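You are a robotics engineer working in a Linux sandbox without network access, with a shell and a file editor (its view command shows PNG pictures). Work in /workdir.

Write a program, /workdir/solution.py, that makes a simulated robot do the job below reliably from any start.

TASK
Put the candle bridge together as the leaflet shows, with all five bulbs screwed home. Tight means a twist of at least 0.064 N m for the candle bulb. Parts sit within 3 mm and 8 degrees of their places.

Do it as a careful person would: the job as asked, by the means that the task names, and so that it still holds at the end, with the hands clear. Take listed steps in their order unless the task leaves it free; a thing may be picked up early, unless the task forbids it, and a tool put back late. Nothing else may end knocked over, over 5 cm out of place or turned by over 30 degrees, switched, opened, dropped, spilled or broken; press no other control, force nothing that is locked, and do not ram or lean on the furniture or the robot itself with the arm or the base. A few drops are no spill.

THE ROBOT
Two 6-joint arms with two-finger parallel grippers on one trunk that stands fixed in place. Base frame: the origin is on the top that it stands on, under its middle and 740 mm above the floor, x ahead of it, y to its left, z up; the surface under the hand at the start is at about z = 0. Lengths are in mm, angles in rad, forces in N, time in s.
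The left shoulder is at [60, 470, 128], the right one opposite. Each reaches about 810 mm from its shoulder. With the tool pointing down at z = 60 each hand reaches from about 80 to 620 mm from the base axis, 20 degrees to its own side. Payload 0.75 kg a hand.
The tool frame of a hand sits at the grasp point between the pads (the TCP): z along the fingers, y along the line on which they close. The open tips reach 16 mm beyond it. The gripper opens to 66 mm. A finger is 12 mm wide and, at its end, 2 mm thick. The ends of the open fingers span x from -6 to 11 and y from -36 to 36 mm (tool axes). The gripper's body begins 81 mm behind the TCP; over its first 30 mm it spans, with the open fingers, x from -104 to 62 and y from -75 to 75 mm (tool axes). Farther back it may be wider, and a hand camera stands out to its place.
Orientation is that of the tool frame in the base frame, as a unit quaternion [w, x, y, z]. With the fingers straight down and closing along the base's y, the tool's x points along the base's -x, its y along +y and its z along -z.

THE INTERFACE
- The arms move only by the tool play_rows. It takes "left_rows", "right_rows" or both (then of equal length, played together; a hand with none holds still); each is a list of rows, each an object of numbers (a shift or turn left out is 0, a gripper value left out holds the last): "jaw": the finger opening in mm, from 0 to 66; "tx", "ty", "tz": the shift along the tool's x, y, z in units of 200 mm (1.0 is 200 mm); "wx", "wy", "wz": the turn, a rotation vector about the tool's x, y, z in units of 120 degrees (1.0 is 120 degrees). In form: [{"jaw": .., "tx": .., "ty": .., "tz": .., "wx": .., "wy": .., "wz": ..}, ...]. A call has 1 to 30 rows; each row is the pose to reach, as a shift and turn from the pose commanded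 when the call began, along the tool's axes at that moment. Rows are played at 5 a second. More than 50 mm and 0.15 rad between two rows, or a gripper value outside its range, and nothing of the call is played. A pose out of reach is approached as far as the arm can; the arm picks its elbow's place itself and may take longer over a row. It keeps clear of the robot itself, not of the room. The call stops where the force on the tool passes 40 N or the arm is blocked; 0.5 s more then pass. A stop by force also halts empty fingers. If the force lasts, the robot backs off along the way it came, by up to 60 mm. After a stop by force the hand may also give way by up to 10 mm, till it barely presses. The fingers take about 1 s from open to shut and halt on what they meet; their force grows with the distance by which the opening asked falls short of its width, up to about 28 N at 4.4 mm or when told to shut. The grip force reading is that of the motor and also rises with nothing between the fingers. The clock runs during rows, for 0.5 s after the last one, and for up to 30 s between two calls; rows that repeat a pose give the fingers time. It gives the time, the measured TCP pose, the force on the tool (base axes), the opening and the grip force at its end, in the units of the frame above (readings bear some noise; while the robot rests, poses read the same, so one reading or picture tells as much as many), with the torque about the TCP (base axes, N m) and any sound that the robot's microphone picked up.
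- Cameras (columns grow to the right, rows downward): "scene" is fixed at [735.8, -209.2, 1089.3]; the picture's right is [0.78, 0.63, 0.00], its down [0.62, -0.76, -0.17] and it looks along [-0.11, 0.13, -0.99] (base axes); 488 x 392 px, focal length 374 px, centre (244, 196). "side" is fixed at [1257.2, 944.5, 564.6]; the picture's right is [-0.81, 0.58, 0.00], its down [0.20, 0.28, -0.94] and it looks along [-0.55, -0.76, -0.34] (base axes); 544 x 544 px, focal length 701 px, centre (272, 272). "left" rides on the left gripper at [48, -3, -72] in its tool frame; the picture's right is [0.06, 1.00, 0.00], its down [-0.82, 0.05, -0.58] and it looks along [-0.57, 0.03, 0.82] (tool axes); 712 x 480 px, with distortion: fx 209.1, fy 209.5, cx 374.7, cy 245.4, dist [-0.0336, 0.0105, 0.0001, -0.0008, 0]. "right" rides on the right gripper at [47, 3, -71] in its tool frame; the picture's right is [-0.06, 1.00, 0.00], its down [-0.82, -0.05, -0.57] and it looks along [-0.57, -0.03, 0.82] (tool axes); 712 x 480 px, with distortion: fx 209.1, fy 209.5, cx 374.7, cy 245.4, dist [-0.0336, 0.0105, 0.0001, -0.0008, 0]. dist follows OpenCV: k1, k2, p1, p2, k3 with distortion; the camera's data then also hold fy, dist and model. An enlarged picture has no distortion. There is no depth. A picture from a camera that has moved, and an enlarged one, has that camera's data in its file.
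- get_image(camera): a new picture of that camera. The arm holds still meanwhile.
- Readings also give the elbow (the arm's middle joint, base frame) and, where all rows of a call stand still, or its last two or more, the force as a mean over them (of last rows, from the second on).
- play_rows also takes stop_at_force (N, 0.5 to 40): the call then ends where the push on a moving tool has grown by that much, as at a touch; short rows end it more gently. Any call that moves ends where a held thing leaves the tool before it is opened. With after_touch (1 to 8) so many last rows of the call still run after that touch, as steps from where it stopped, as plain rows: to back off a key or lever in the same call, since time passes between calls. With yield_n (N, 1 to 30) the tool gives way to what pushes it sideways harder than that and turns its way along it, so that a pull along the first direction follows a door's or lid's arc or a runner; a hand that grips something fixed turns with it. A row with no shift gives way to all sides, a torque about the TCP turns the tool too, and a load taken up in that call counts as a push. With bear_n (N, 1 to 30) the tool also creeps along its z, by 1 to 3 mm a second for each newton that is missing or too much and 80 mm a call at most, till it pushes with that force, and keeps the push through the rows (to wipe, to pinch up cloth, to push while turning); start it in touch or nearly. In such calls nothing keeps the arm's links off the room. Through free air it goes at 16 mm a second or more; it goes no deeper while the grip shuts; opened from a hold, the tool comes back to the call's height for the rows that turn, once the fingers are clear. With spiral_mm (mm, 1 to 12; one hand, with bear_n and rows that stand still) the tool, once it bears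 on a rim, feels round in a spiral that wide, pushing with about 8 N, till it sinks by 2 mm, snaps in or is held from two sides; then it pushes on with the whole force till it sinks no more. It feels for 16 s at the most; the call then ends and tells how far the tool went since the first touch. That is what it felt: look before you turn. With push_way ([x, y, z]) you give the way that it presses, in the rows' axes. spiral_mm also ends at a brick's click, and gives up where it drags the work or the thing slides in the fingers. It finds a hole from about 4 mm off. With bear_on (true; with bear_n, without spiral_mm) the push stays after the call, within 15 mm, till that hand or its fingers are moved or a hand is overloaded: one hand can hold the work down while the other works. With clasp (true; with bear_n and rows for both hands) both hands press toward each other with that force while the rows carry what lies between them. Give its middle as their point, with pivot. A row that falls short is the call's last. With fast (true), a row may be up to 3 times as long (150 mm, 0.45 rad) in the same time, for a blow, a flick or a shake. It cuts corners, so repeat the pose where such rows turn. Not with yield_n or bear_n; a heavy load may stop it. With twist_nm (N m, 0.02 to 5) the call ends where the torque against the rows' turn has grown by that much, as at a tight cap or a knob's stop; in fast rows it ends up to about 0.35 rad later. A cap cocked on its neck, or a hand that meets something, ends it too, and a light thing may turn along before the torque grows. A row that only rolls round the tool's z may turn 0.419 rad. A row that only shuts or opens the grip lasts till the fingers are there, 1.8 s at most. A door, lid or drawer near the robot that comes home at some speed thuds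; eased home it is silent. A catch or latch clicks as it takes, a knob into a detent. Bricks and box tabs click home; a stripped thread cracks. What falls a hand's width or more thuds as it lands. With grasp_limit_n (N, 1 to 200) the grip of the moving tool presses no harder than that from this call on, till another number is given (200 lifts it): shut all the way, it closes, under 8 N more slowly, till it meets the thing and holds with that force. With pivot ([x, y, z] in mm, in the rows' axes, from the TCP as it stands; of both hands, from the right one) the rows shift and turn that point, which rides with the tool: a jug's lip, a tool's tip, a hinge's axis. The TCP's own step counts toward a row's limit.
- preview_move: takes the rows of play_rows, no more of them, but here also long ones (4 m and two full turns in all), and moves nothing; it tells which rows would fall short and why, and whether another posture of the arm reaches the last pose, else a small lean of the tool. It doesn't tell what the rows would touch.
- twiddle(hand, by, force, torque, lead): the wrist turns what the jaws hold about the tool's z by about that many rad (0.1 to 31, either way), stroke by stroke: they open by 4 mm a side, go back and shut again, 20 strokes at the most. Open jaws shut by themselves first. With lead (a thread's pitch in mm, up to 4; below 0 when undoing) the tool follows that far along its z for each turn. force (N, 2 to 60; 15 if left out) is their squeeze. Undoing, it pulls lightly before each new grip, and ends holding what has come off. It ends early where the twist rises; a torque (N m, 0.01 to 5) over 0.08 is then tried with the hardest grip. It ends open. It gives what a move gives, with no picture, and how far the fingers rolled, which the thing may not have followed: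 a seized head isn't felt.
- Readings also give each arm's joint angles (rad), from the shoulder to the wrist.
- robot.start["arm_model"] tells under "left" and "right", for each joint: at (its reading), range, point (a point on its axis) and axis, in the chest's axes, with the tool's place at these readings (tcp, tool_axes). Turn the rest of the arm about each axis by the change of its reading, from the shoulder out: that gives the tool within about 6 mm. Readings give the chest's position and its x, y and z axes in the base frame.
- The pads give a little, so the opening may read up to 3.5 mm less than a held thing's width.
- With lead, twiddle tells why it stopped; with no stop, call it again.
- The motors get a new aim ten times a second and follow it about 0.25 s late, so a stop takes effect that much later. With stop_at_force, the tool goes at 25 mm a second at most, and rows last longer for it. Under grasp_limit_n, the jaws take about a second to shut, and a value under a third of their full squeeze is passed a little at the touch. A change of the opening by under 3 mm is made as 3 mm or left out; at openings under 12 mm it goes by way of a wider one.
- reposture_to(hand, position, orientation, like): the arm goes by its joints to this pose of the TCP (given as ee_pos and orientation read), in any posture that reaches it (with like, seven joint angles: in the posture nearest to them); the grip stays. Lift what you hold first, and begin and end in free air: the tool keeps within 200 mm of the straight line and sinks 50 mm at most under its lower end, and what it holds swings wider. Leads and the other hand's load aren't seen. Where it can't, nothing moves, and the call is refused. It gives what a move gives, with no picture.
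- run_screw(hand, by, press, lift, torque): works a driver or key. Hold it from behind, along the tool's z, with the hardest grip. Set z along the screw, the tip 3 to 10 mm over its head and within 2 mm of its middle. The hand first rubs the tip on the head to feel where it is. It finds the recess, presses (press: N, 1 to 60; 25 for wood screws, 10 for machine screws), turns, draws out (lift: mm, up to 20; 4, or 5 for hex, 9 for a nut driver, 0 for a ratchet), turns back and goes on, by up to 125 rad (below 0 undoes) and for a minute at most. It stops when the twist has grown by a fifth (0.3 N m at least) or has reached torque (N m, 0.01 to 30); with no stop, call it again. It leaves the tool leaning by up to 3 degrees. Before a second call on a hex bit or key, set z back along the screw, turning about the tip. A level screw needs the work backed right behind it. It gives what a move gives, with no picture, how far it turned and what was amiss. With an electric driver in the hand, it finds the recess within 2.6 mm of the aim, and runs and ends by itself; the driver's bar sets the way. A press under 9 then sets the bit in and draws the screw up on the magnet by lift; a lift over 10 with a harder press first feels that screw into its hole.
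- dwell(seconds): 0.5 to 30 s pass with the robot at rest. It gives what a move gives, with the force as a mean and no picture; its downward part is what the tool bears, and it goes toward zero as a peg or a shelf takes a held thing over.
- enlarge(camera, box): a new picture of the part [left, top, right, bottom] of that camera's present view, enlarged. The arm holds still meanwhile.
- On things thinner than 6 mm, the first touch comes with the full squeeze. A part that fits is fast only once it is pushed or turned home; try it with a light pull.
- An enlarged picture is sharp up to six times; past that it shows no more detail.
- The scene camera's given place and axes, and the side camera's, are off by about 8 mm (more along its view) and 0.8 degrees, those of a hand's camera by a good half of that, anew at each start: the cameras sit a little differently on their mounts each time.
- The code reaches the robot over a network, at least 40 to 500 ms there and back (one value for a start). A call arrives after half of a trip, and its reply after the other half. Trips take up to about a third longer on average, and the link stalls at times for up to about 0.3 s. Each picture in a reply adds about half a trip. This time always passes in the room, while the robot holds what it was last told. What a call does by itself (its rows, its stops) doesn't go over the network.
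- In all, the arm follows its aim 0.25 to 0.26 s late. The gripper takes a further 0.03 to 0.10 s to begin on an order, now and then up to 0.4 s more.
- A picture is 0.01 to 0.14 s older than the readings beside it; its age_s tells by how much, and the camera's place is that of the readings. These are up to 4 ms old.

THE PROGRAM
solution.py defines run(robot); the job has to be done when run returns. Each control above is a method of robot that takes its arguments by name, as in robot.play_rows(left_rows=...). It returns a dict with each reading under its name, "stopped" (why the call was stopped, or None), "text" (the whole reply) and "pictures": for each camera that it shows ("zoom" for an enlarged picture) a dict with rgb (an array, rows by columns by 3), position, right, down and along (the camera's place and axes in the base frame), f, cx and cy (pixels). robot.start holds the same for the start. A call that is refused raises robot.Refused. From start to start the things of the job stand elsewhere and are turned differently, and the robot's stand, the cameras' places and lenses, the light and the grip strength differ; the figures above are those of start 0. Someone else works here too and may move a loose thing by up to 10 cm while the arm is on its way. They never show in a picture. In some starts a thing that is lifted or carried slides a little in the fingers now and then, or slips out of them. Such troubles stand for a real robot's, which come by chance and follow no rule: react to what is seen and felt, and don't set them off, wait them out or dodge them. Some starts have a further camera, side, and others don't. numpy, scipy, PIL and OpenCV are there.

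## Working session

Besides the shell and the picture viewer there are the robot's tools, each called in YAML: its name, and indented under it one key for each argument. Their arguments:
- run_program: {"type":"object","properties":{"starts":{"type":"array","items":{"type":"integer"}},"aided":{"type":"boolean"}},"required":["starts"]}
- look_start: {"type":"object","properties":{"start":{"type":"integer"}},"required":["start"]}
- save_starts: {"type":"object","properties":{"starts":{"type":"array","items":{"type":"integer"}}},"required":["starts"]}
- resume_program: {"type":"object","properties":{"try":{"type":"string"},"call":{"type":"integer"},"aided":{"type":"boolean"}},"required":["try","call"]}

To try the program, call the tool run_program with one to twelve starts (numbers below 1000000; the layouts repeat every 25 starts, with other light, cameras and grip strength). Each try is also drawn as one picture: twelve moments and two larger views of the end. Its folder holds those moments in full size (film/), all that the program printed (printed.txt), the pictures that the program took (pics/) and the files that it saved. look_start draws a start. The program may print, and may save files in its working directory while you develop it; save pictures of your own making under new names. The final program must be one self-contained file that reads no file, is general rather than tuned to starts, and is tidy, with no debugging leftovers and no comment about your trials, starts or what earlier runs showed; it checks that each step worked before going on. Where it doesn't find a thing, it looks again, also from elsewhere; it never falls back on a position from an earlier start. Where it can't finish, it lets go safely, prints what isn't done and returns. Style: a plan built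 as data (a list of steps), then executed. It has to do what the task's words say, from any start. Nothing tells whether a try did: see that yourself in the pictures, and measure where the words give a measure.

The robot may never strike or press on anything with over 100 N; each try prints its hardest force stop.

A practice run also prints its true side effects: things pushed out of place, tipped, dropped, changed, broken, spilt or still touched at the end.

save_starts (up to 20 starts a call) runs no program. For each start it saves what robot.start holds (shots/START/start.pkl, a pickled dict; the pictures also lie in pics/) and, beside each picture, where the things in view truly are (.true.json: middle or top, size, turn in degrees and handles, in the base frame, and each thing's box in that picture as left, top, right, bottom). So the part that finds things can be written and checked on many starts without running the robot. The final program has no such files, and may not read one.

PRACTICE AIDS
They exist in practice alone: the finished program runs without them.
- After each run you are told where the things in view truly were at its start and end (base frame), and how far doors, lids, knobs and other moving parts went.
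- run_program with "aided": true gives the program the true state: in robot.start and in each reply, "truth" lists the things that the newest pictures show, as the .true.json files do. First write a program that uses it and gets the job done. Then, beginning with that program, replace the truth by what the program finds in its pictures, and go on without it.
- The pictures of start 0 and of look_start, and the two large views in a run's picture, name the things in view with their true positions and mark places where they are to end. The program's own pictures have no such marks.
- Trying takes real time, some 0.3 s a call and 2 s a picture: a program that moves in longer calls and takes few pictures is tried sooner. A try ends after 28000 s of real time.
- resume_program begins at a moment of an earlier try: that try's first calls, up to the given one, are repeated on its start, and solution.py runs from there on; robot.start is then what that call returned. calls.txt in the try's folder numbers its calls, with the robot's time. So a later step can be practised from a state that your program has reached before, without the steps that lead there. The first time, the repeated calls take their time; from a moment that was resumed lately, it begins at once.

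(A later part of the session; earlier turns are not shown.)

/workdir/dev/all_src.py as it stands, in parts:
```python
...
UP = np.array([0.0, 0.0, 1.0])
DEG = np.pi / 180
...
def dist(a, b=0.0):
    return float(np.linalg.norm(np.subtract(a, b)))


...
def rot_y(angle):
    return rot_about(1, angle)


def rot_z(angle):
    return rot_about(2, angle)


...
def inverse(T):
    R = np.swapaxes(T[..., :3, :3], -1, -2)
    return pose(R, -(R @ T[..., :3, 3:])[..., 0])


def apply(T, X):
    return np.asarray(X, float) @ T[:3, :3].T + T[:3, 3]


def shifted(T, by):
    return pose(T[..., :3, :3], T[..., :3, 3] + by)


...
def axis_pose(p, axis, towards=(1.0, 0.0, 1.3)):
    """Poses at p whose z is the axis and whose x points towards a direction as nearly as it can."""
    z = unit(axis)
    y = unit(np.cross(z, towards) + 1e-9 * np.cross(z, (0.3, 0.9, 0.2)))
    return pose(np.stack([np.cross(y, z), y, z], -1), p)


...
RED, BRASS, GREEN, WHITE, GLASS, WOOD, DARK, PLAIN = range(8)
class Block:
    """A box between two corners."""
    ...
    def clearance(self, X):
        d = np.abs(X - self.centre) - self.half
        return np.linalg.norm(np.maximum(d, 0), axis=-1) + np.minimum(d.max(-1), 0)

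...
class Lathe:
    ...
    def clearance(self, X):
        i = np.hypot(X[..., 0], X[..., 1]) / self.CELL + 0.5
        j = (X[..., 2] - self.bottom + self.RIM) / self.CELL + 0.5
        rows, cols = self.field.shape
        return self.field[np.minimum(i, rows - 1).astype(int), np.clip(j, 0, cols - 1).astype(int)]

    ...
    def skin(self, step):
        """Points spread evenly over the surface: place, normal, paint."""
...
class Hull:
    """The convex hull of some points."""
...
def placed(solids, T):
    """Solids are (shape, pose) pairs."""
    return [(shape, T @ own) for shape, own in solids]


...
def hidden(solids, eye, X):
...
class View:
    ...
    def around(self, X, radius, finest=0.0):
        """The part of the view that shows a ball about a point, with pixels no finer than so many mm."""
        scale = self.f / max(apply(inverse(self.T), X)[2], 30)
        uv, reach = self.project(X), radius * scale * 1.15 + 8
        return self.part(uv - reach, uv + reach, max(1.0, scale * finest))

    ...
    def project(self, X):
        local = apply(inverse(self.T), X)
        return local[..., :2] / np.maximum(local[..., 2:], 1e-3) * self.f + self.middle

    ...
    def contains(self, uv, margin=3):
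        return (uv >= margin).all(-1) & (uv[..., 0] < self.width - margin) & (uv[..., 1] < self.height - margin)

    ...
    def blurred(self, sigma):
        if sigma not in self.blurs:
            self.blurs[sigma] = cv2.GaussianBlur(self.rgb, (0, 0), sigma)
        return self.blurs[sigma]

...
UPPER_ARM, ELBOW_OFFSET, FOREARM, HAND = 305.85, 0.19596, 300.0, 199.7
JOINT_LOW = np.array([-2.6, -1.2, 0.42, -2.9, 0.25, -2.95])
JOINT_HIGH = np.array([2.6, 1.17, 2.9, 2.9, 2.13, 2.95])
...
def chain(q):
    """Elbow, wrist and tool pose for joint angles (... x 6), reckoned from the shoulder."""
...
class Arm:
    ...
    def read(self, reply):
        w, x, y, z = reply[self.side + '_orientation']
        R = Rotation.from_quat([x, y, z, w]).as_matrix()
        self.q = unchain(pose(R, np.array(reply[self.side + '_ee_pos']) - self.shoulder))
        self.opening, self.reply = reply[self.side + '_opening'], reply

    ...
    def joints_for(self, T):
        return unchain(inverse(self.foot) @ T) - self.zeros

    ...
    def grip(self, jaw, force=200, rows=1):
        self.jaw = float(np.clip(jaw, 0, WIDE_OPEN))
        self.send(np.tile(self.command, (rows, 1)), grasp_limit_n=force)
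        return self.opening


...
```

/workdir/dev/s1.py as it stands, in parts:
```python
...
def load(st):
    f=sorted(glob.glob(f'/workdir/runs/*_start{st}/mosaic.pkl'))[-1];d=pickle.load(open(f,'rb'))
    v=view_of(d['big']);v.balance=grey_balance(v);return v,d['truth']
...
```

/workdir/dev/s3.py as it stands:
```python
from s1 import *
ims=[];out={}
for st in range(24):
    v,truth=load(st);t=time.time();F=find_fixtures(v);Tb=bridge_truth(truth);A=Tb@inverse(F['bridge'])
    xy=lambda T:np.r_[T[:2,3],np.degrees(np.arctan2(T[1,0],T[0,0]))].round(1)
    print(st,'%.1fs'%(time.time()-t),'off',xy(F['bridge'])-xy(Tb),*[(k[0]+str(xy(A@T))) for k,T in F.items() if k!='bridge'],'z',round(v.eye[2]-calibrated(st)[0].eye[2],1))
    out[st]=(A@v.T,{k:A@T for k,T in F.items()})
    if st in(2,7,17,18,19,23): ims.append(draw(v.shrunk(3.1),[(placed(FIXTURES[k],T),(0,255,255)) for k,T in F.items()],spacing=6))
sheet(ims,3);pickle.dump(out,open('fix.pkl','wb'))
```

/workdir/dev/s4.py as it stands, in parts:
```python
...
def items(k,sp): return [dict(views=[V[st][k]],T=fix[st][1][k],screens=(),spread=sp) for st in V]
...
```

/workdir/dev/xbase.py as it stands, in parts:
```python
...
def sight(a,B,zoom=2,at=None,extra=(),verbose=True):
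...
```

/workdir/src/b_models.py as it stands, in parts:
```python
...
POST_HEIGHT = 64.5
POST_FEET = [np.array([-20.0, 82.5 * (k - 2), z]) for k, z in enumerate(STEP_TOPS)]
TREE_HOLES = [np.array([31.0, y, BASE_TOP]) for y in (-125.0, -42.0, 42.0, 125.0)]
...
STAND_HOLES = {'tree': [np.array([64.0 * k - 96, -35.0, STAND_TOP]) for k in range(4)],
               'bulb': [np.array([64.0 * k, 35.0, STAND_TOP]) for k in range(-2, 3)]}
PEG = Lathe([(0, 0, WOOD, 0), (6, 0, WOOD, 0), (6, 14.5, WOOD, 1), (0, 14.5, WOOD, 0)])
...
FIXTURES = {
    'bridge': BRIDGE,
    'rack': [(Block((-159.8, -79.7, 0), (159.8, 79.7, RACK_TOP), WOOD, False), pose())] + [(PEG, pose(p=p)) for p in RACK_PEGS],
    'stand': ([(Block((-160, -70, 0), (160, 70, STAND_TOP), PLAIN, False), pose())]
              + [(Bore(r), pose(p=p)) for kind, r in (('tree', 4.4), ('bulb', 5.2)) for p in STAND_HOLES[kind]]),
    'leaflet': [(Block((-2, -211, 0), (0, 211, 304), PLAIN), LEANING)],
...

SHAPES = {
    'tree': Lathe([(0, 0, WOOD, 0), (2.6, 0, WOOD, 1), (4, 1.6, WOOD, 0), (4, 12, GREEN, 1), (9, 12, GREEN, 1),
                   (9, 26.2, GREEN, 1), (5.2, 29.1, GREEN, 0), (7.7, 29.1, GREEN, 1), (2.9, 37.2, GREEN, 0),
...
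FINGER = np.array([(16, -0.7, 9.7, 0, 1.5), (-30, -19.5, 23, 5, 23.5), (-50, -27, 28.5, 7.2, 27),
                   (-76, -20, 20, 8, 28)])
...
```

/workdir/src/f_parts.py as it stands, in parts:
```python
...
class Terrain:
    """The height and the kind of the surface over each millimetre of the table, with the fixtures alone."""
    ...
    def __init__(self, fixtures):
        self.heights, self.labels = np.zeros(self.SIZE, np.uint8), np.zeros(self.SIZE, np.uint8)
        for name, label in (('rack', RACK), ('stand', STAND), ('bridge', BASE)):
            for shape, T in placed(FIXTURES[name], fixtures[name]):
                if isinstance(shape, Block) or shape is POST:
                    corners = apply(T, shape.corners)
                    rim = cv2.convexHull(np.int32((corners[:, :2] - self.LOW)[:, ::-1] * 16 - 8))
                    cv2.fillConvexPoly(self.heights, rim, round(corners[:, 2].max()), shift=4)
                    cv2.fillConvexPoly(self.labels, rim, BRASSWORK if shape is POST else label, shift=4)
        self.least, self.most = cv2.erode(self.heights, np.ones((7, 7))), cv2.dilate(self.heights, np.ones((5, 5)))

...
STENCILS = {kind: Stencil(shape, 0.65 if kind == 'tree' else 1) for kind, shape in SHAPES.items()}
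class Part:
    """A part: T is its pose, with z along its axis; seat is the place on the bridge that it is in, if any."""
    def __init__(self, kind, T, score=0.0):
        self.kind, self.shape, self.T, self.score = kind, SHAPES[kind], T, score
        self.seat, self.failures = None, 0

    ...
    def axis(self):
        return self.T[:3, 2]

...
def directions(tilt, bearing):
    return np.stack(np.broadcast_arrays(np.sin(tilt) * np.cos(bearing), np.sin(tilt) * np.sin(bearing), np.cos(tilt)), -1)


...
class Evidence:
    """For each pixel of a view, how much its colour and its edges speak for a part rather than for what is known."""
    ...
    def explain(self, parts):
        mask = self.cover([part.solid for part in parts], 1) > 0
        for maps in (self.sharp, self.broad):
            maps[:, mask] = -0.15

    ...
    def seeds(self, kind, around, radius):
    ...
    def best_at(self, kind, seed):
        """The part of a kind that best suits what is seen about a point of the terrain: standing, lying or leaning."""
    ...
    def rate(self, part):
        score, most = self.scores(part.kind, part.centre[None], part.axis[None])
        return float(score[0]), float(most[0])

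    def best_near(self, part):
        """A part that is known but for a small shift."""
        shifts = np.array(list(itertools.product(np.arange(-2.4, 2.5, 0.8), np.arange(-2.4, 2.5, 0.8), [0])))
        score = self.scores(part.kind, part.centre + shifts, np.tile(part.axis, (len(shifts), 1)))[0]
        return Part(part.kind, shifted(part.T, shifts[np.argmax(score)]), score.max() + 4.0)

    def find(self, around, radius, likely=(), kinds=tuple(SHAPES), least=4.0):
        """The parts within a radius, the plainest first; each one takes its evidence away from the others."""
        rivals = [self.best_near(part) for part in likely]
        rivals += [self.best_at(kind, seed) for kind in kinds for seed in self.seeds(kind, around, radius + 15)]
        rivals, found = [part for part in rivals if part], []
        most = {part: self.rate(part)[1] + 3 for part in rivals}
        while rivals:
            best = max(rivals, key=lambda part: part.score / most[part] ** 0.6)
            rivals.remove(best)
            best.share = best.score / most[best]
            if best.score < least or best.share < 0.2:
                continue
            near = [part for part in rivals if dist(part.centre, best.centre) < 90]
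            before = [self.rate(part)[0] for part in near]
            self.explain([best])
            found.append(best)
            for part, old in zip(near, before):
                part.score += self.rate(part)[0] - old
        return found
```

View /workdir/m.png

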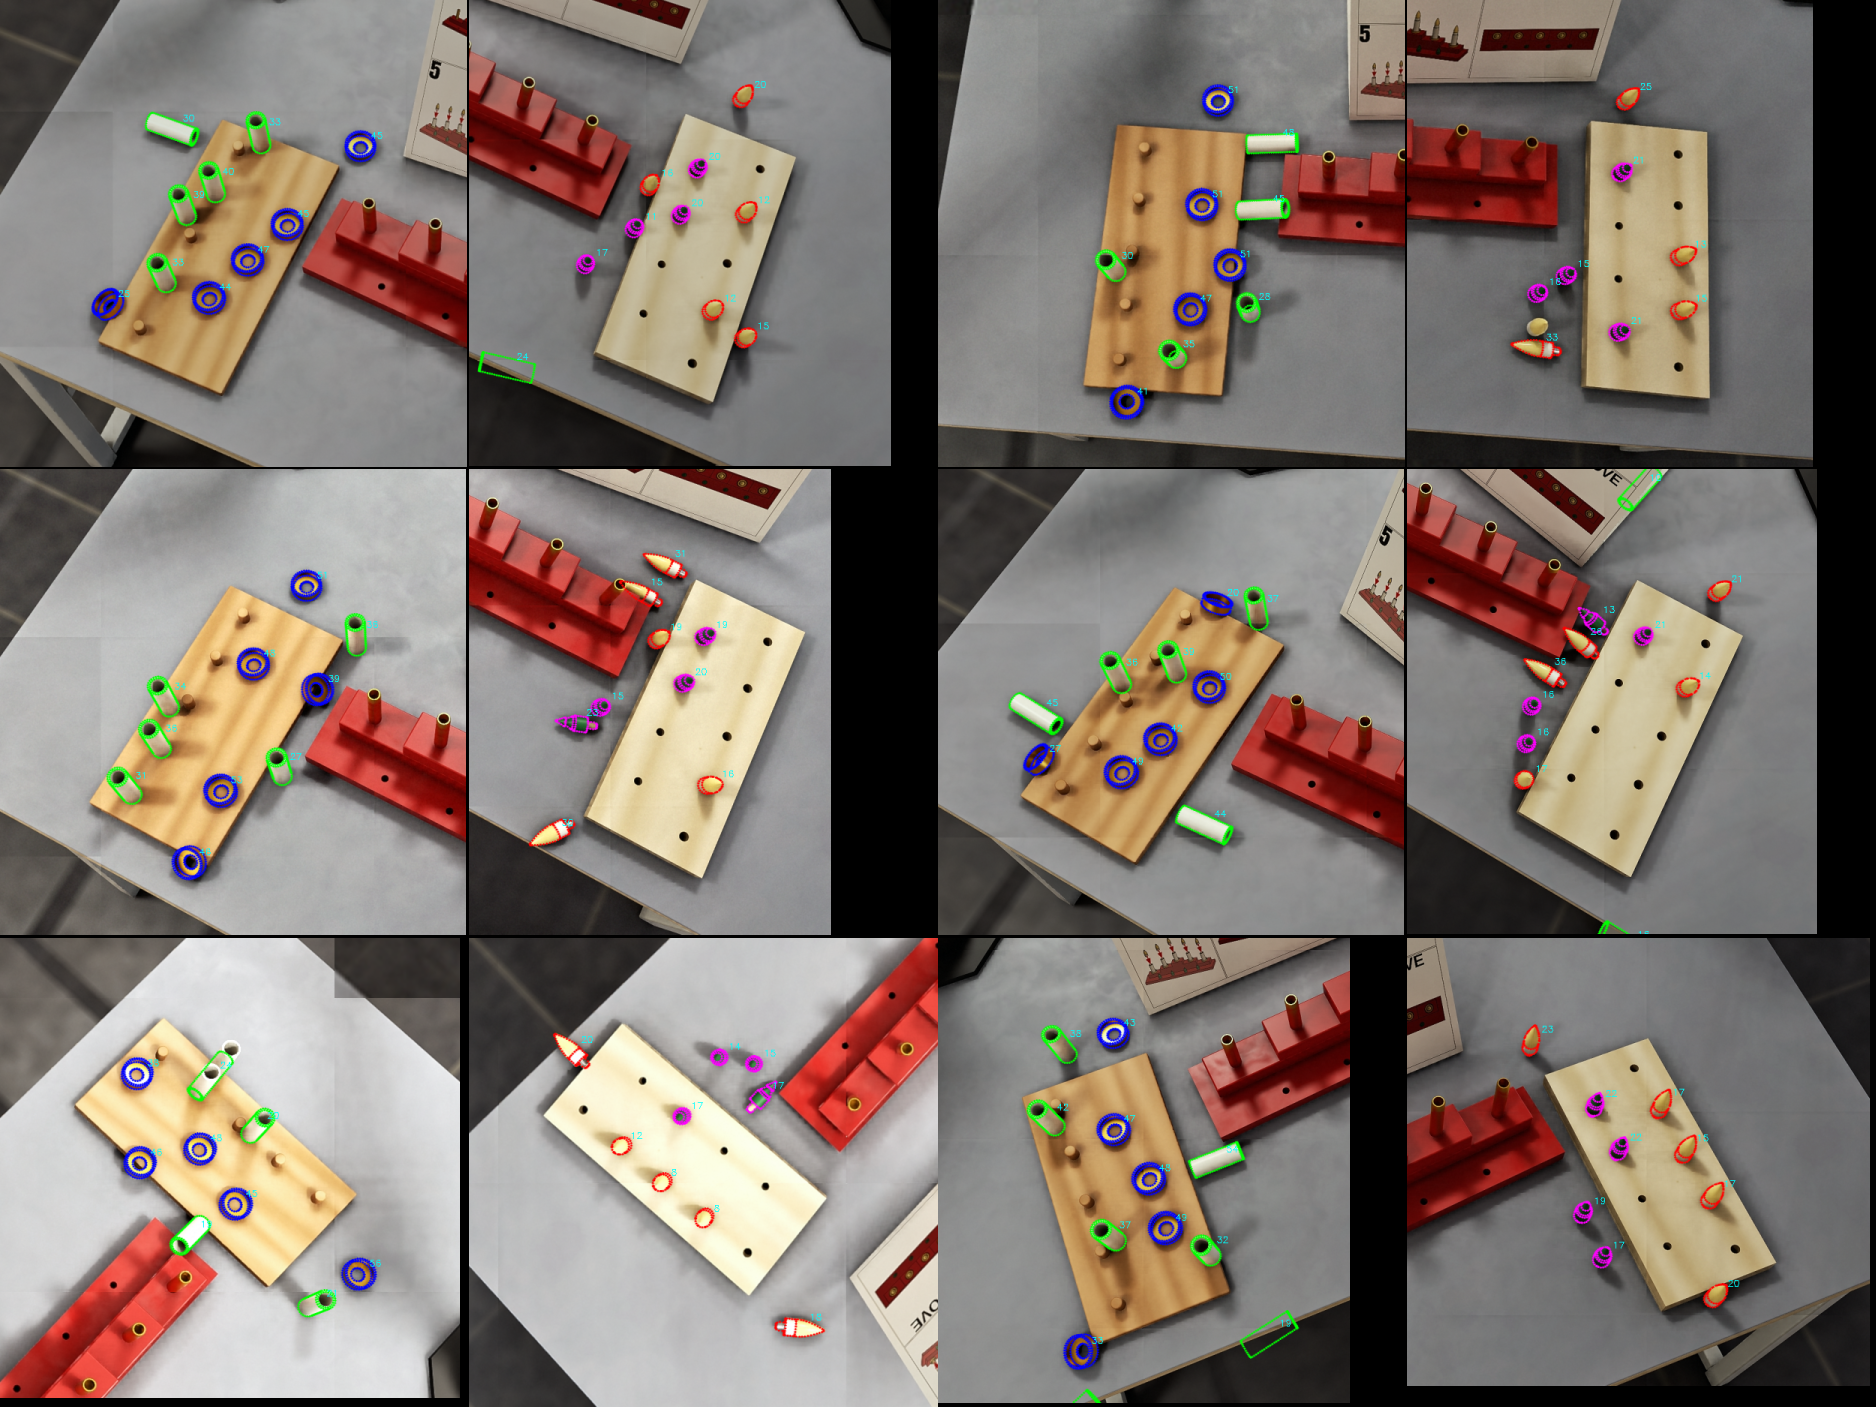

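```bash
cd /workdir; python3 - <<'E'
s=open('src/f_parts.py').read()
a=s.index("    def find(self, around")
s=s[:a]+'''    def find(self, around, radius, likely=()):
        """The parts within a radius, the plainest first; each one takes its evidence away from the others."""
        found, rivals = [], [self.best_near(part) for part in likely]
        for again in (False, True):
            rivals += [self.best_at(kind, seed) for kind in SHAPES for seed in self.seeds(kind, around, radius + 15)
                       if not again or any(dist(seed, part.centre) < 70 for part in found)]
            rivals = [part for part in rivals if part]
            most = {part: self.rate(part)[1] + 3 for part in rivals}
            while rivals:
                best = max(rivals, key=lambda part: part.score / most[part] ** 0.6)
                rivals.remove(best)
                best.share = best.score / most[best]
                if best.score < 4 or best.share < 0.2:
                    continue
                near = [part for part in rivals if dist(part.centre, best.centre) < 90]
                before = [self.rate(part)[0] for part in near]
                self.explain([best])
                found.append(best)
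                for part, old in zip(near, before):
                    part.score += self.rate(part)[0] - old
        return found
'''
s=s.replace("self.seat, self.failures = None, 0","self.share, self.seat, self.failures = 1.0, None, 0")
s=s.replace("np.zeros(self.SIZE, np.uint8), np.zeros(self.SIZE, np.uint8)","np.zeros(self.SIZE, np.int16), np.zeros(self.SIZE, np.uint8)")
open('src/f_parts.py','w').write(s)
s=open('src/b_models.py').read()
s=s.replace('''
SHAPES = {''','''LEAFLET_SPACE = Hull([(x, y, z) for x, z in ((8, -5), (-148, 270), (-160, 270), (-205, -5)) for y in (-219, 219)])
BEYOND_TABLE = Block((-8, -2000, -10), (2000, 2000, 1), PLAIN)

SHAPES = {''',1)
open('src/b_models.py','w').write(s)
s=open('src/e_scene.py').read()
s=s.replace('''    return found
''','''    found['edge'] = pose(p=(table_edge(small, T[0, 3] + 90), 0, 0))
    return found


def table_edge(view, start):
    """How far ahead the table top ends, going out from a place on it."""
    X = np.moveaxis(np.mgrid[start:900:2, -150:151:10, 0:1][..., 0], 0, -1)
    light = cv2.remap(view.blurred(0.6).mean(-1), view.project(X).astype(np.float32), None, cv2.INTER_LINEAR)
    light = np.median(light, 1)
    return X[np.argmax(np.r_[light[:-1] < 0.78 * np.median(light[:30]), True]), 0, 0]
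''')
open('src/e_scene.py','w').write(s)
E
cat > src/g_world.py <<'E'


# ---------------------------------------------------------------- what is known of the workplace

COUNTS = {'tree': 4, 'cup': 5, 'sleeve': 5, 'bulb': 5}
POST_MOUTHS = [foot + POST_HEIGHT * UP for foot in POST_FEET]
# How far below the mouth of its place a part's foot is when it is let go, and when it is at rest.
LET_GO = {'tree': 12.0, 'cup': 22.0, 'sleeve': 35.0, 'bulb': 4.2}
AT_REST = {'tree': 12.0, 'cup': POST_HEIGHT + 0.7, 'sleeve': POST_HEIGHT - 1.7, 'bulb': 4.2}
STAND_DEPTHS = {'tree': 12.0, 'bulb': 10.3}
BULB_HOME = 9.7


class Spot:
    """A place for a part: a hole or post of a fixture with the depths below its mouth, or a patch of the table."""

    def __init__(self, kind, fixture, mouth, let_go=0.0, at_rest=0.0, axis=UP, risk=0.0):
        self.kind, self.fixture, self.mouth, self.axis = kind, fixture, np.array(mouth, float), axis
        self.let_go, self.at_rest, self.risk = let_go, at_rest, risk

    def pose(self, world, depth):
        own = axis_pose(self.mouth - depth * UP, self.axis)
        return world.fixtures[self.fixture] @ own if self.fixture else own


SEATS = {kind: [Spot(kind, 'bridge', mouth, LET_GO[kind], AT_REST[kind], risk=1.0)
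                for mouth in (TREE_HOLES if kind == 'tree' else POST_MOUTHS)] for kind in SHAPES}
STAND_SPOTS = [Spot(kind, 'stand', mouth, depth - 1, depth, risk=0.7)
               for kind, depth in STAND_DEPTHS.items() for mouth in STAND_HOLES[kind]]


class World:
    """The poses of the fixtures and of the parts."""

    def __init__(self, fixtures):
        self.fixtures, self.parts = fixtures, []
        self.terrain = Terrain(fixtures)

    def solids(self, *names):
        return [solid for name in names for solid in placed(FIXTURES[name], self.fixtures[name])]

    def screens(self):
        return [(LEAFLET_SPACE, self.fixtures['leaflet']), (BEYOND_TABLE, self.fixtures['edge'])]

    def loose(self, kind=None):
        return [part for part in self.parts if not part.seat and kind in (None, part.kind)]

    def seated(self):
        return [part for part in self.parts if part.seat]

    def in_seat(self, seat):
        return next((part for part in self.parts if part.seat is seat), None)

    def move_bridge(self, T):
        change = T @ inverse(self.fixtures['bridge'])
        for part in self.seated():
            part.T = change @ part.T
        self.fixtures['bridge'] = T
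        self.terrain = Terrain(self.fixtures)

    def is_free(self, spot):
        T = spot.pose(self, spot.at_rest)
        centre, r = apply(T, SHAPES[spot.kind].centre), SHAPES[spot.kind].r
        others = self.parts if spot.kind == 'tree' else self.loose()
        return not self.in_seat(spot) and clearance([part.solid for part in others], centre) > r + 1

    def evidence(self, view, around, radius, screens=()):
        evidence = Evidence(view.around(around, radius, 0.8), self.terrain, self.solids('bridge', 'rack', 'stand'),
                            self.screens() + list(screens))
        evidence.explain(self.seated())
        return evidence

    def update(self, view, around, radius, screens=(), spots=()):
        """Find anew the loose parts that a view shows about a point; those that it hides are kept as they were."""
        evidence = self.evidence(view, around, radius + 45, screens)
        inside = [part for part in self.loose() if dist(part.centre[:2], around[:2]) < radius]
        shown = [part for part in inside if evidence.shows(part, [other for other in self.parts if other is not part])]
        kept = [part for part in self.parts if part not in shown]
        evidence.explain(kept)
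        homes = [Part(spot.kind, spot.pose(self, spot.at_rest)) for spot in STAND_SPOTS + list(spots)]
        homes = [part for part in homes if dist(part.centre[:2], around[:2]) < radius]
        found = evidence.find(around, radius, homes)
        for part in found:
            twins = [old for old in self.loose(part.kind) if dist(old.centre, part.centre) < 1.6 * part.shape.r]
            part.failures = max([old.failures for old in twins], default=0)
            kept = [old for old in kept if old not in twins]
        self.parts = kept + found
        for kind, count in COUNTS.items():
            spare = sum(part.kind == kind for part in self.parts) - count
            for part in sorted(self.loose(kind), key=lambda part: part.share + 0.1 * (part in found))[:max(spare, 0)]:
                self.parts.remove(part)
        return [part for part in found if part in self.parts]
E
python3 - <<'E'
s=open('/workdir/src/f_parts.py').read()
s=s.replace('''    def best_near(self, part):''','''    def shows(self, part, others):
        """Whether most of a part would be in sight."""
        X = apply(part.T, STENCILS[part.kind].hull[::7] + part.shape.centre)
        uv = self.view.project(X)
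        pixels = self.pixels(uv)
        shown = self.view.contains(uv) & ~self.blind.take(pixels) & (X[:, 2] > self.floor.take(pixels) - 3)
        return (shown & ~hidden([other.solid for other in others], self.view.eye, X)).mean() > 0.6

    def best_near(self, part):''')
open('/workdir/src/f_parts.py','w').write(s)
E
cat > src/h_plan.py <<'E'


# ---------------------------------------------------------------- choosing grips and ways

PAD = np.array([4.5, 0.7, 11.0])
GRIP_HEIGHTS = {'tree': (19.0, 23.0), 'cup': (6.5, 9.0), 'sleeve': (30.0, 48.0), 'bulb': (17.5, 23.0)}
LEANS = np.array([0] + [sign * lean for lean in (12, 24, 35, 45, 55, 65, 78, 92, 110, 130) for sign in (1, -1)]) * DEG
BEARINGS = np.arange(36) * 10 * DEG
LONGEST, BACK_OFF, ABOVE = 596.0, 45.0, 16.0
JAW_ROOM = (7.0, 3.5)


def grip_pose(height, lean):
    """A part's pose in the tool when it is held at a height on its axis by a tool that leans from that axis."""
    R = rot_y(np.pi - lean)
    return inverse(pose(R, height * UP - R @ PAD))


def grip_risk(lean):
    """The camera sees little of a part that points at it, and a turned-over grip is awkward."""
    return 0.7 * (-50 * DEG < lean < 0) + 0.3 * (abs(lean) > 70 * DEG)


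GRIPS = {kind: np.array([grip_pose(h, lean) for h in heights for lean in LEANS]) for kind, heights in GRIP_HEIGHTS.items()}
GRIP_RISKS = {kind: np.array([grip_risk(lean) + extra for extra in extras for lean in LEANS])
              for kind, extras in (('tree', (0.0, 0.1)), ('cup', (0.0, 0.15)), ('sleeve', (0.1, 0.0)), ('bulb', (0.0, 0.4)))}


def hand_points():
    """Points on the hand (tool frame), on which side of the jaw each rides, and how many of them are the fingers'."""
    finger = []
    for z in (16, 11, 5, -3, -13, -25, -38, -50, -63):
        left, right, inner, outer = (np.interp(-z, -FINGER[:, 0], FINGER[:, k]) for k in range(1, 5))
        finger += [(x, outer, z) for x in np.linspace(left, right, 3 if z > 0 else 4)] + [(left, inner, z), (right, inner, z)]
    finger = np.array(finger)
    body = [(x, y, -76) for x in (-19, 0, 19) for y in np.linspace(-75, 75, 11)]
    body += [(x, y, -98) for x in (-19, 19) for y in (-75, 75)] + [(x, y, -97) for x in (-35, 32) for y in (-25, 0, 25)]
    body += [(x, y, z) for x in (42, 62) for y in (-8, 8) for z in (-72, -94)]
    body += [(x, y, z) for x, z in ((-114, -118), (-105, -96), (-84, -105), (-62, -114), (-48, -105)) for y in (-23, 0, 23)]
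    body += [(40 * np.cos(a), 40 * np.sin(a), z) for a in np.arange(8) * np.pi / 4 for z in (-135, -190)]
    sides = np.r_[np.full(len(finger), -1), np.ones(len(finger)), np.zeros(len(body))]
    return np.float32(np.vstack([finger * (1, -1, 1), finger, body])), np.float32(sides), 2 * len(finger)


HAND_POINTS, JAW_SIDES, FINGER_POINTS = hand_points()
# Room sideways and below that fingers, body and arm must have, should have, and would like; and what each lack costs.
ROOM_SIZES = (0, 2, 4, 8, 13, 42, 60)
ROOM_NEEDS = {'finger': ((0, 0.0), (1, 1.0), (2, 2.0)), 'body': ((2, 4.0), (3, 7.0), (4, 12.0)),
              'arm': ((5, 40.0), (5, 50.0), (6, 60.0))}
ROOM_COSTS = (np.inf, 1.2, 0.4)
SKINS = {kind: shape.skin(0.7)[:, :3] for kind, shape in SHAPES.items()}


class Room:
    """The heights of all that stands on the table, widened by several margins."""

    def __init__(self, world, without=()):
        self.cells, heights = world.terrain.cells, world.terrain.heights.copy()
        pegs = [apply(T, PEG.skin(0.7)[:, :3]) for shape, T in world.solids('rack') if shape is PEG]
        sheet = np.mgrid[-205:8:0.7, -219:219:0.7, 0:1].reshape(3, -1).T
        sheet[:, 2] = np.interp(sheet[:, 0], (-205, -160, -148, 8), (0, 270, 270, 0))
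        X = np.vstack(pegs + [apply(world.fixtures['leaflet'], sheet)]
                      + [apply(part.T, SKINS[part.kind]) for part in world.parts if part not in without])
        np.maximum.at(heights.ravel(), self.cells(X), np.round(X[:, 2]).astype(np.int16))
        self.maps = np.array([cv2.dilate(heights, cv2.getStructuringElement(
            cv2.MORPH_ELLIPSE if r < 20 else cv2.MORPH_RECT, (2 * r + 1,) * 2)) for r in ROOM_SIZES])

    def cost(self, arm, q, jaw, load=None):
        """How cramped the arm is at each set of joint angles; a load is points in the tool frame."""
        elbow, wrist, tool = chain(q + arm.zeros)
        tool = np.float32(arm.foot @ tool)
        points = HAND_POINTS + np.float32(np.outer(JAW_SIDES, (0, jaw / 2, 0)))
        points = points if load is None else np.vstack([np.float32(load), points])
        links = [elbow * 0.6, elbow * 0.8] + [elbow + (wrist - elbow) * t for t in np.linspace(0, 1, 6)]
        X = np.concatenate([points @ np.swapaxes(tool[:, :3, :3], 1, 2) + tool[:, None, :3, 3],
                            np.float32(apply(arm.foot, np.stack(links, 1)))], 1)
        counts = (len(points) - len(HAND_POINTS) + FINGER_POINTS, len(HAND_POINTS) - FINGER_POINTS, len(links))
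        needs = np.repeat(list(ROOM_NEEDS.values()), counts, 0)
        cells, cost, k = self.cells(X), np.zeros(len(q)), np.arange(len(q))
        for rung in (2, 1, 0):
            under = self.maps.take(cells[k] + needs[:, rung, 0].astype(np.int32) * self.maps[0].size)
            k = k[(X[k, :, 2] < under + needs[:, rung, 1]).any(1)]
            cost[k] = ROOM_COSTS[rung]
        return cost


def strain(arm, tools):
    """Joint angles for tool poses, and how awkward each is; infinite where it is out of reach."""
    q = arm.joints_for(tools)
    length = np.linalg.norm(tools[..., :3, 3] - tools[..., :3, 2] * HAND - arm.foot[:3, 3], axis=-1)
    cost = (np.maximum(length - 560, 0) / 36) ** 2 + 0.5 * (1 + tools[..., 2, 2]) + 0.5 * np.abs(tools[..., 2, 1])
    cost += 0.08 * q[..., 3] ** 2 + 0.02 * q[..., 5] ** 2 + 3 * np.maximum(0.5 - q[..., 4], 0)
    inside = ((q > JOINT_LOW + 0.06) & (q < JOINT_HIGH - 0.06)).all(-1)
    return q, np.where(inside & (length < LONGEST) & (tools[..., 2, 2] < -0.2), cost, np.inf)


def backed(tools, by):
    return shifted(tools, -tools[..., :3, 2] * by)


class Holds:
    """For a part's pose, each grip's best tool pose about the part's axis, with its cost and its jaw opening."""

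    def __init__(self, room, arm, kind, T, grips, lift):
        tools = (T @ pose(rot_z(BEARINGS)))[None] @ inverse(grips)[:, None]
        q, cost = strain(arm, tools)
        k = np.nonzero(cost < np.inf)
        (behind, one), (above, other) = strain(arm, backed(tools[k], BACK_OFF)), strain(arm, shifted(tools[k], lift * UP))
        steady = np.maximum(np.abs(behind - q[k]), np.abs(above - q[k])).max(1, initial=0) < 0.8
        cost[k] = np.where(steady & (one < np.inf), np.maximum(cost[k], other), np.inf)
        cramped, jaws = np.full(cost.shape, np.inf), np.zeros(cost.shape)
        for spare, risk in zip(JAW_ROOM, (0.0, 0.5)):
            jaw, k = 2 * (SHAPES[kind].r + spare), np.nonzero((cost < np.inf) & (cramped > risk))
            tight = np.zeros(len(k[0]))
            for by in (0, BACK_OFF / 3, BACK_OFF):
                open_ = tight < np.inf
                tight[open_] = np.maximum(tight[open_], room.cost(arm, arm.joints_for(backed(tools[k][open_], by)), jaw))
            jaws[k] = np.where(tight + risk < cramped[k], jaw, jaws[k])
            cramped[k] = np.minimum(cramped[k], tight + risk)
        cost = cost + cramped
        beside = np.minimum(np.roll(cramped, 1, 1), 2) + np.minimum(np.roll(cramped, -1, 1), 2)
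        best = np.arange(len(grips)), (cost + 0.1 * beside).argmin(1)
        self.cost, self.tools, self.jaws = (cost + 0.1 * beside)[best], tools[best], jaws[best]


def pick_poses(part):
    """A sleeve is the same from either end."""
    T = axis_pose(part.T[:3, 3], part.axis, UP if part.axis[2] < 0.99 else (1, 0, 0))
    if part.kind == 'sleeve' and part.axis[2] < 0.8:
        return [T, T @ pose(rot_y(np.pi), (0, 0, part.shape.top))]
    return [T]


def table_spots(world, room, kind, lying):
    """Clear patches of the table before the bridge and beside the boards."""
    shape, B = SHAPES[kind], world.fixtures['bridge']
    places = [np.array([x, y, 0.0]) for x, y in itertools.product(B[0, 3] + np.array([-115, 115, 150]), (-90, -30, 30, 90))]
    places += [np.array([x, y, 0.0]) for x in (270, 400) for y in (-520, 520)]
    places = [p for p in places if room.maps[5].take(room.cells(p)) == 0 and p[0] < world.fixtures['edge'][0, 3] - 80]
    if not lying:
        return [Spot(kind, None, p - shape.bottom * UP, risk=0.3) for p in places if kind in ('cup', 'sleeve')]
    axes = directions(np.pi / 2, np.arange(6) * np.pi / 3)
    return [Spot(kind, None, p + shape.r * UP - axis * shape.centre[2], axis=axis, risk=3.0) for p in places[::2] for axis in axes]


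class Move:
    """One carry: an arm takes a part with a grip and puts it in a spot."""

    def __init__(self, cost, arm, part, T, grip, tool, jaw, spot):
        self.cost, self.arm, self.part, self.T, self.grip, self.tool, self.jaw, self.spot = cost, arm, part, T, grip, tool, jaw, spot


class Planner:
    """Finds the first carry on the cheapest way of some parts of one kind to any of some goals."""

    CARRY = 2.0

    def __init__(self, world, arms, kind):
        self.world, self.arms, self.kind, self.room, self.known = world, arms, kind, Room(world), {}

    def costs(self, spot):
        """The cost of each arm and grip at a spot."""
        if spot not in self.known:
            T = spot.pose(self.world, spot.let_go)
            self.known[spot] = np.array([Holds(self.room, arm, self.kind, T, GRIPS[self.kind], spot.let_go + ABOVE).cost
                                         for arm in self.arms])
        return self.known[spot]

    def stations(self, lying):
        spots = [spot for spot in STAND_SPOTS + SEATS['tree'] + SEATS['bulb'] if spot.kind == self.kind]
        spots = [spot for spot in spots if self.world.is_free(spot)]
        return spots + table_spots(self.world, self.room, self.kind, False) + (
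            table_spots(self.world, self.room, self.kind, True) if lying else [])

    def onward(self, goals, stations):
        """Spots, and for each of them the cost of getting on to a goal by arm and grip."""
        spots = goals + [spot for spot in stations if spot not in goals]
        there = np.array([self.costs(spot) for spot in spots])
        carry = there + GRIP_RISKS[self.kind] + self.CARRY
        left = np.array([0 if spot in goals else np.inf for spot in spots])
        risks = np.array([spot.risk for spot in spots])
        for _ in range(3):
            left = np.minimum(left, (carry + (there + left[:, None, None]).min(0)).min((1, 2)) + risks)
        return spots, there + left[:, None, None]

    def first_move(self, parts, goals, without=()):
        picks = []
        for part in parts:
            room = Room(self.world, [part, *without])
            picks += [(part, T, [Holds(room, arm, self.kind, T, GRIPS[self.kind], 25.0) for arm in self.arms])
                      for T in pick_poses(part)]
        best = None
        for stations, good_enough in ((lambda: [], 6.5), (lambda: self.stations(False), 13.0), (lambda: self.stations(True), 0)):
            spots, onward = self.onward(goals, stations())
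            for part, T, holds in picks:
                total = onward + np.array([hold.cost for hold in holds]) + GRIP_RISKS[self.kind] + self.CARRY + part.failures
                s, a, g = np.unravel_index(total.argmin(), total.shape)
                if total[s, a, g] < (best.cost if best else np.inf):
                    best = Move(total[s, a, g], self.arms[a], part, T, g, holds[a].tools[g], holds[a].jaws[g], spots[s])
            if best and best.cost - best.part.failures < good_enough:
                break
        return best
E
cd dev; python3 s3.py >/dev/null; cat > q1.py <<'E'
from s1 import *
fix=pickle.load(open('fix.pkl','rb'))
def world_of(st):
    v,truth=load(st);v.T,F=fix[st];F['edge']=pose(p=(F['edge'][0,3],0,0));w=World(F)
    for name in('rack','stand'): w.update(v,F[name][:3,3]-(40,0,0),250)
    return w
if __name__=='__main__':
    out={}
    for st in range(24):
        t=time.time();w=world_of(st);out[st]=(w.fixtures,[(p.kind,p.T,p.share) for p in w.parts]);print(st,'%.1f'%(time.time()-t),round(w.fixtures['edge'][0,3]),[len(w.loose(k)) for k in COUNTS],'%.2f'%min(p.share for p in w.parts),end='; ')
    pickle.dump(out,open('worlds.pkl','wb'))
E
python3 q1.py
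```

```text
Traceback (most recent call last):
  File "/workdir/dev/s3.py", line 8, in <module>
    if st in(2,7,17,18,19,23): ims.append(draw(v.shrunk(3.1),[(placed(FIXTURES[k],T),(0,255,255)) for k,T in F.items()],spacing=6))
                                                                      ~~~~~~~~^^^
KeyError: 'edge'
Traceback (most recent call last):
  File "/workdir/dev/q1.py", line 10, in <module>
    t=time.time();w=world_of(st);out[st]=(w.fixtures,[(p.kind,p.T,p.share) for p in w.parts]);print(st,'%.1f'%(time.time()-t),round(w.fixtures['edge'][0,3]),[len(w.loose(k)) for k in COUNTS],'%.2f'%min(p.share for p in w.parts),end='; ')
                    ~~~~~~~~^^^^
  File "/workdir/dev/q1.py", line 4, in world_of
    v,truth=load(st);v.T,F=fix[st];F['edge']=pose(p=(F['edge'][0,3],0,0));w=World(F)
                                                     ~^^^^^^^^
KeyError: 'edge'
```

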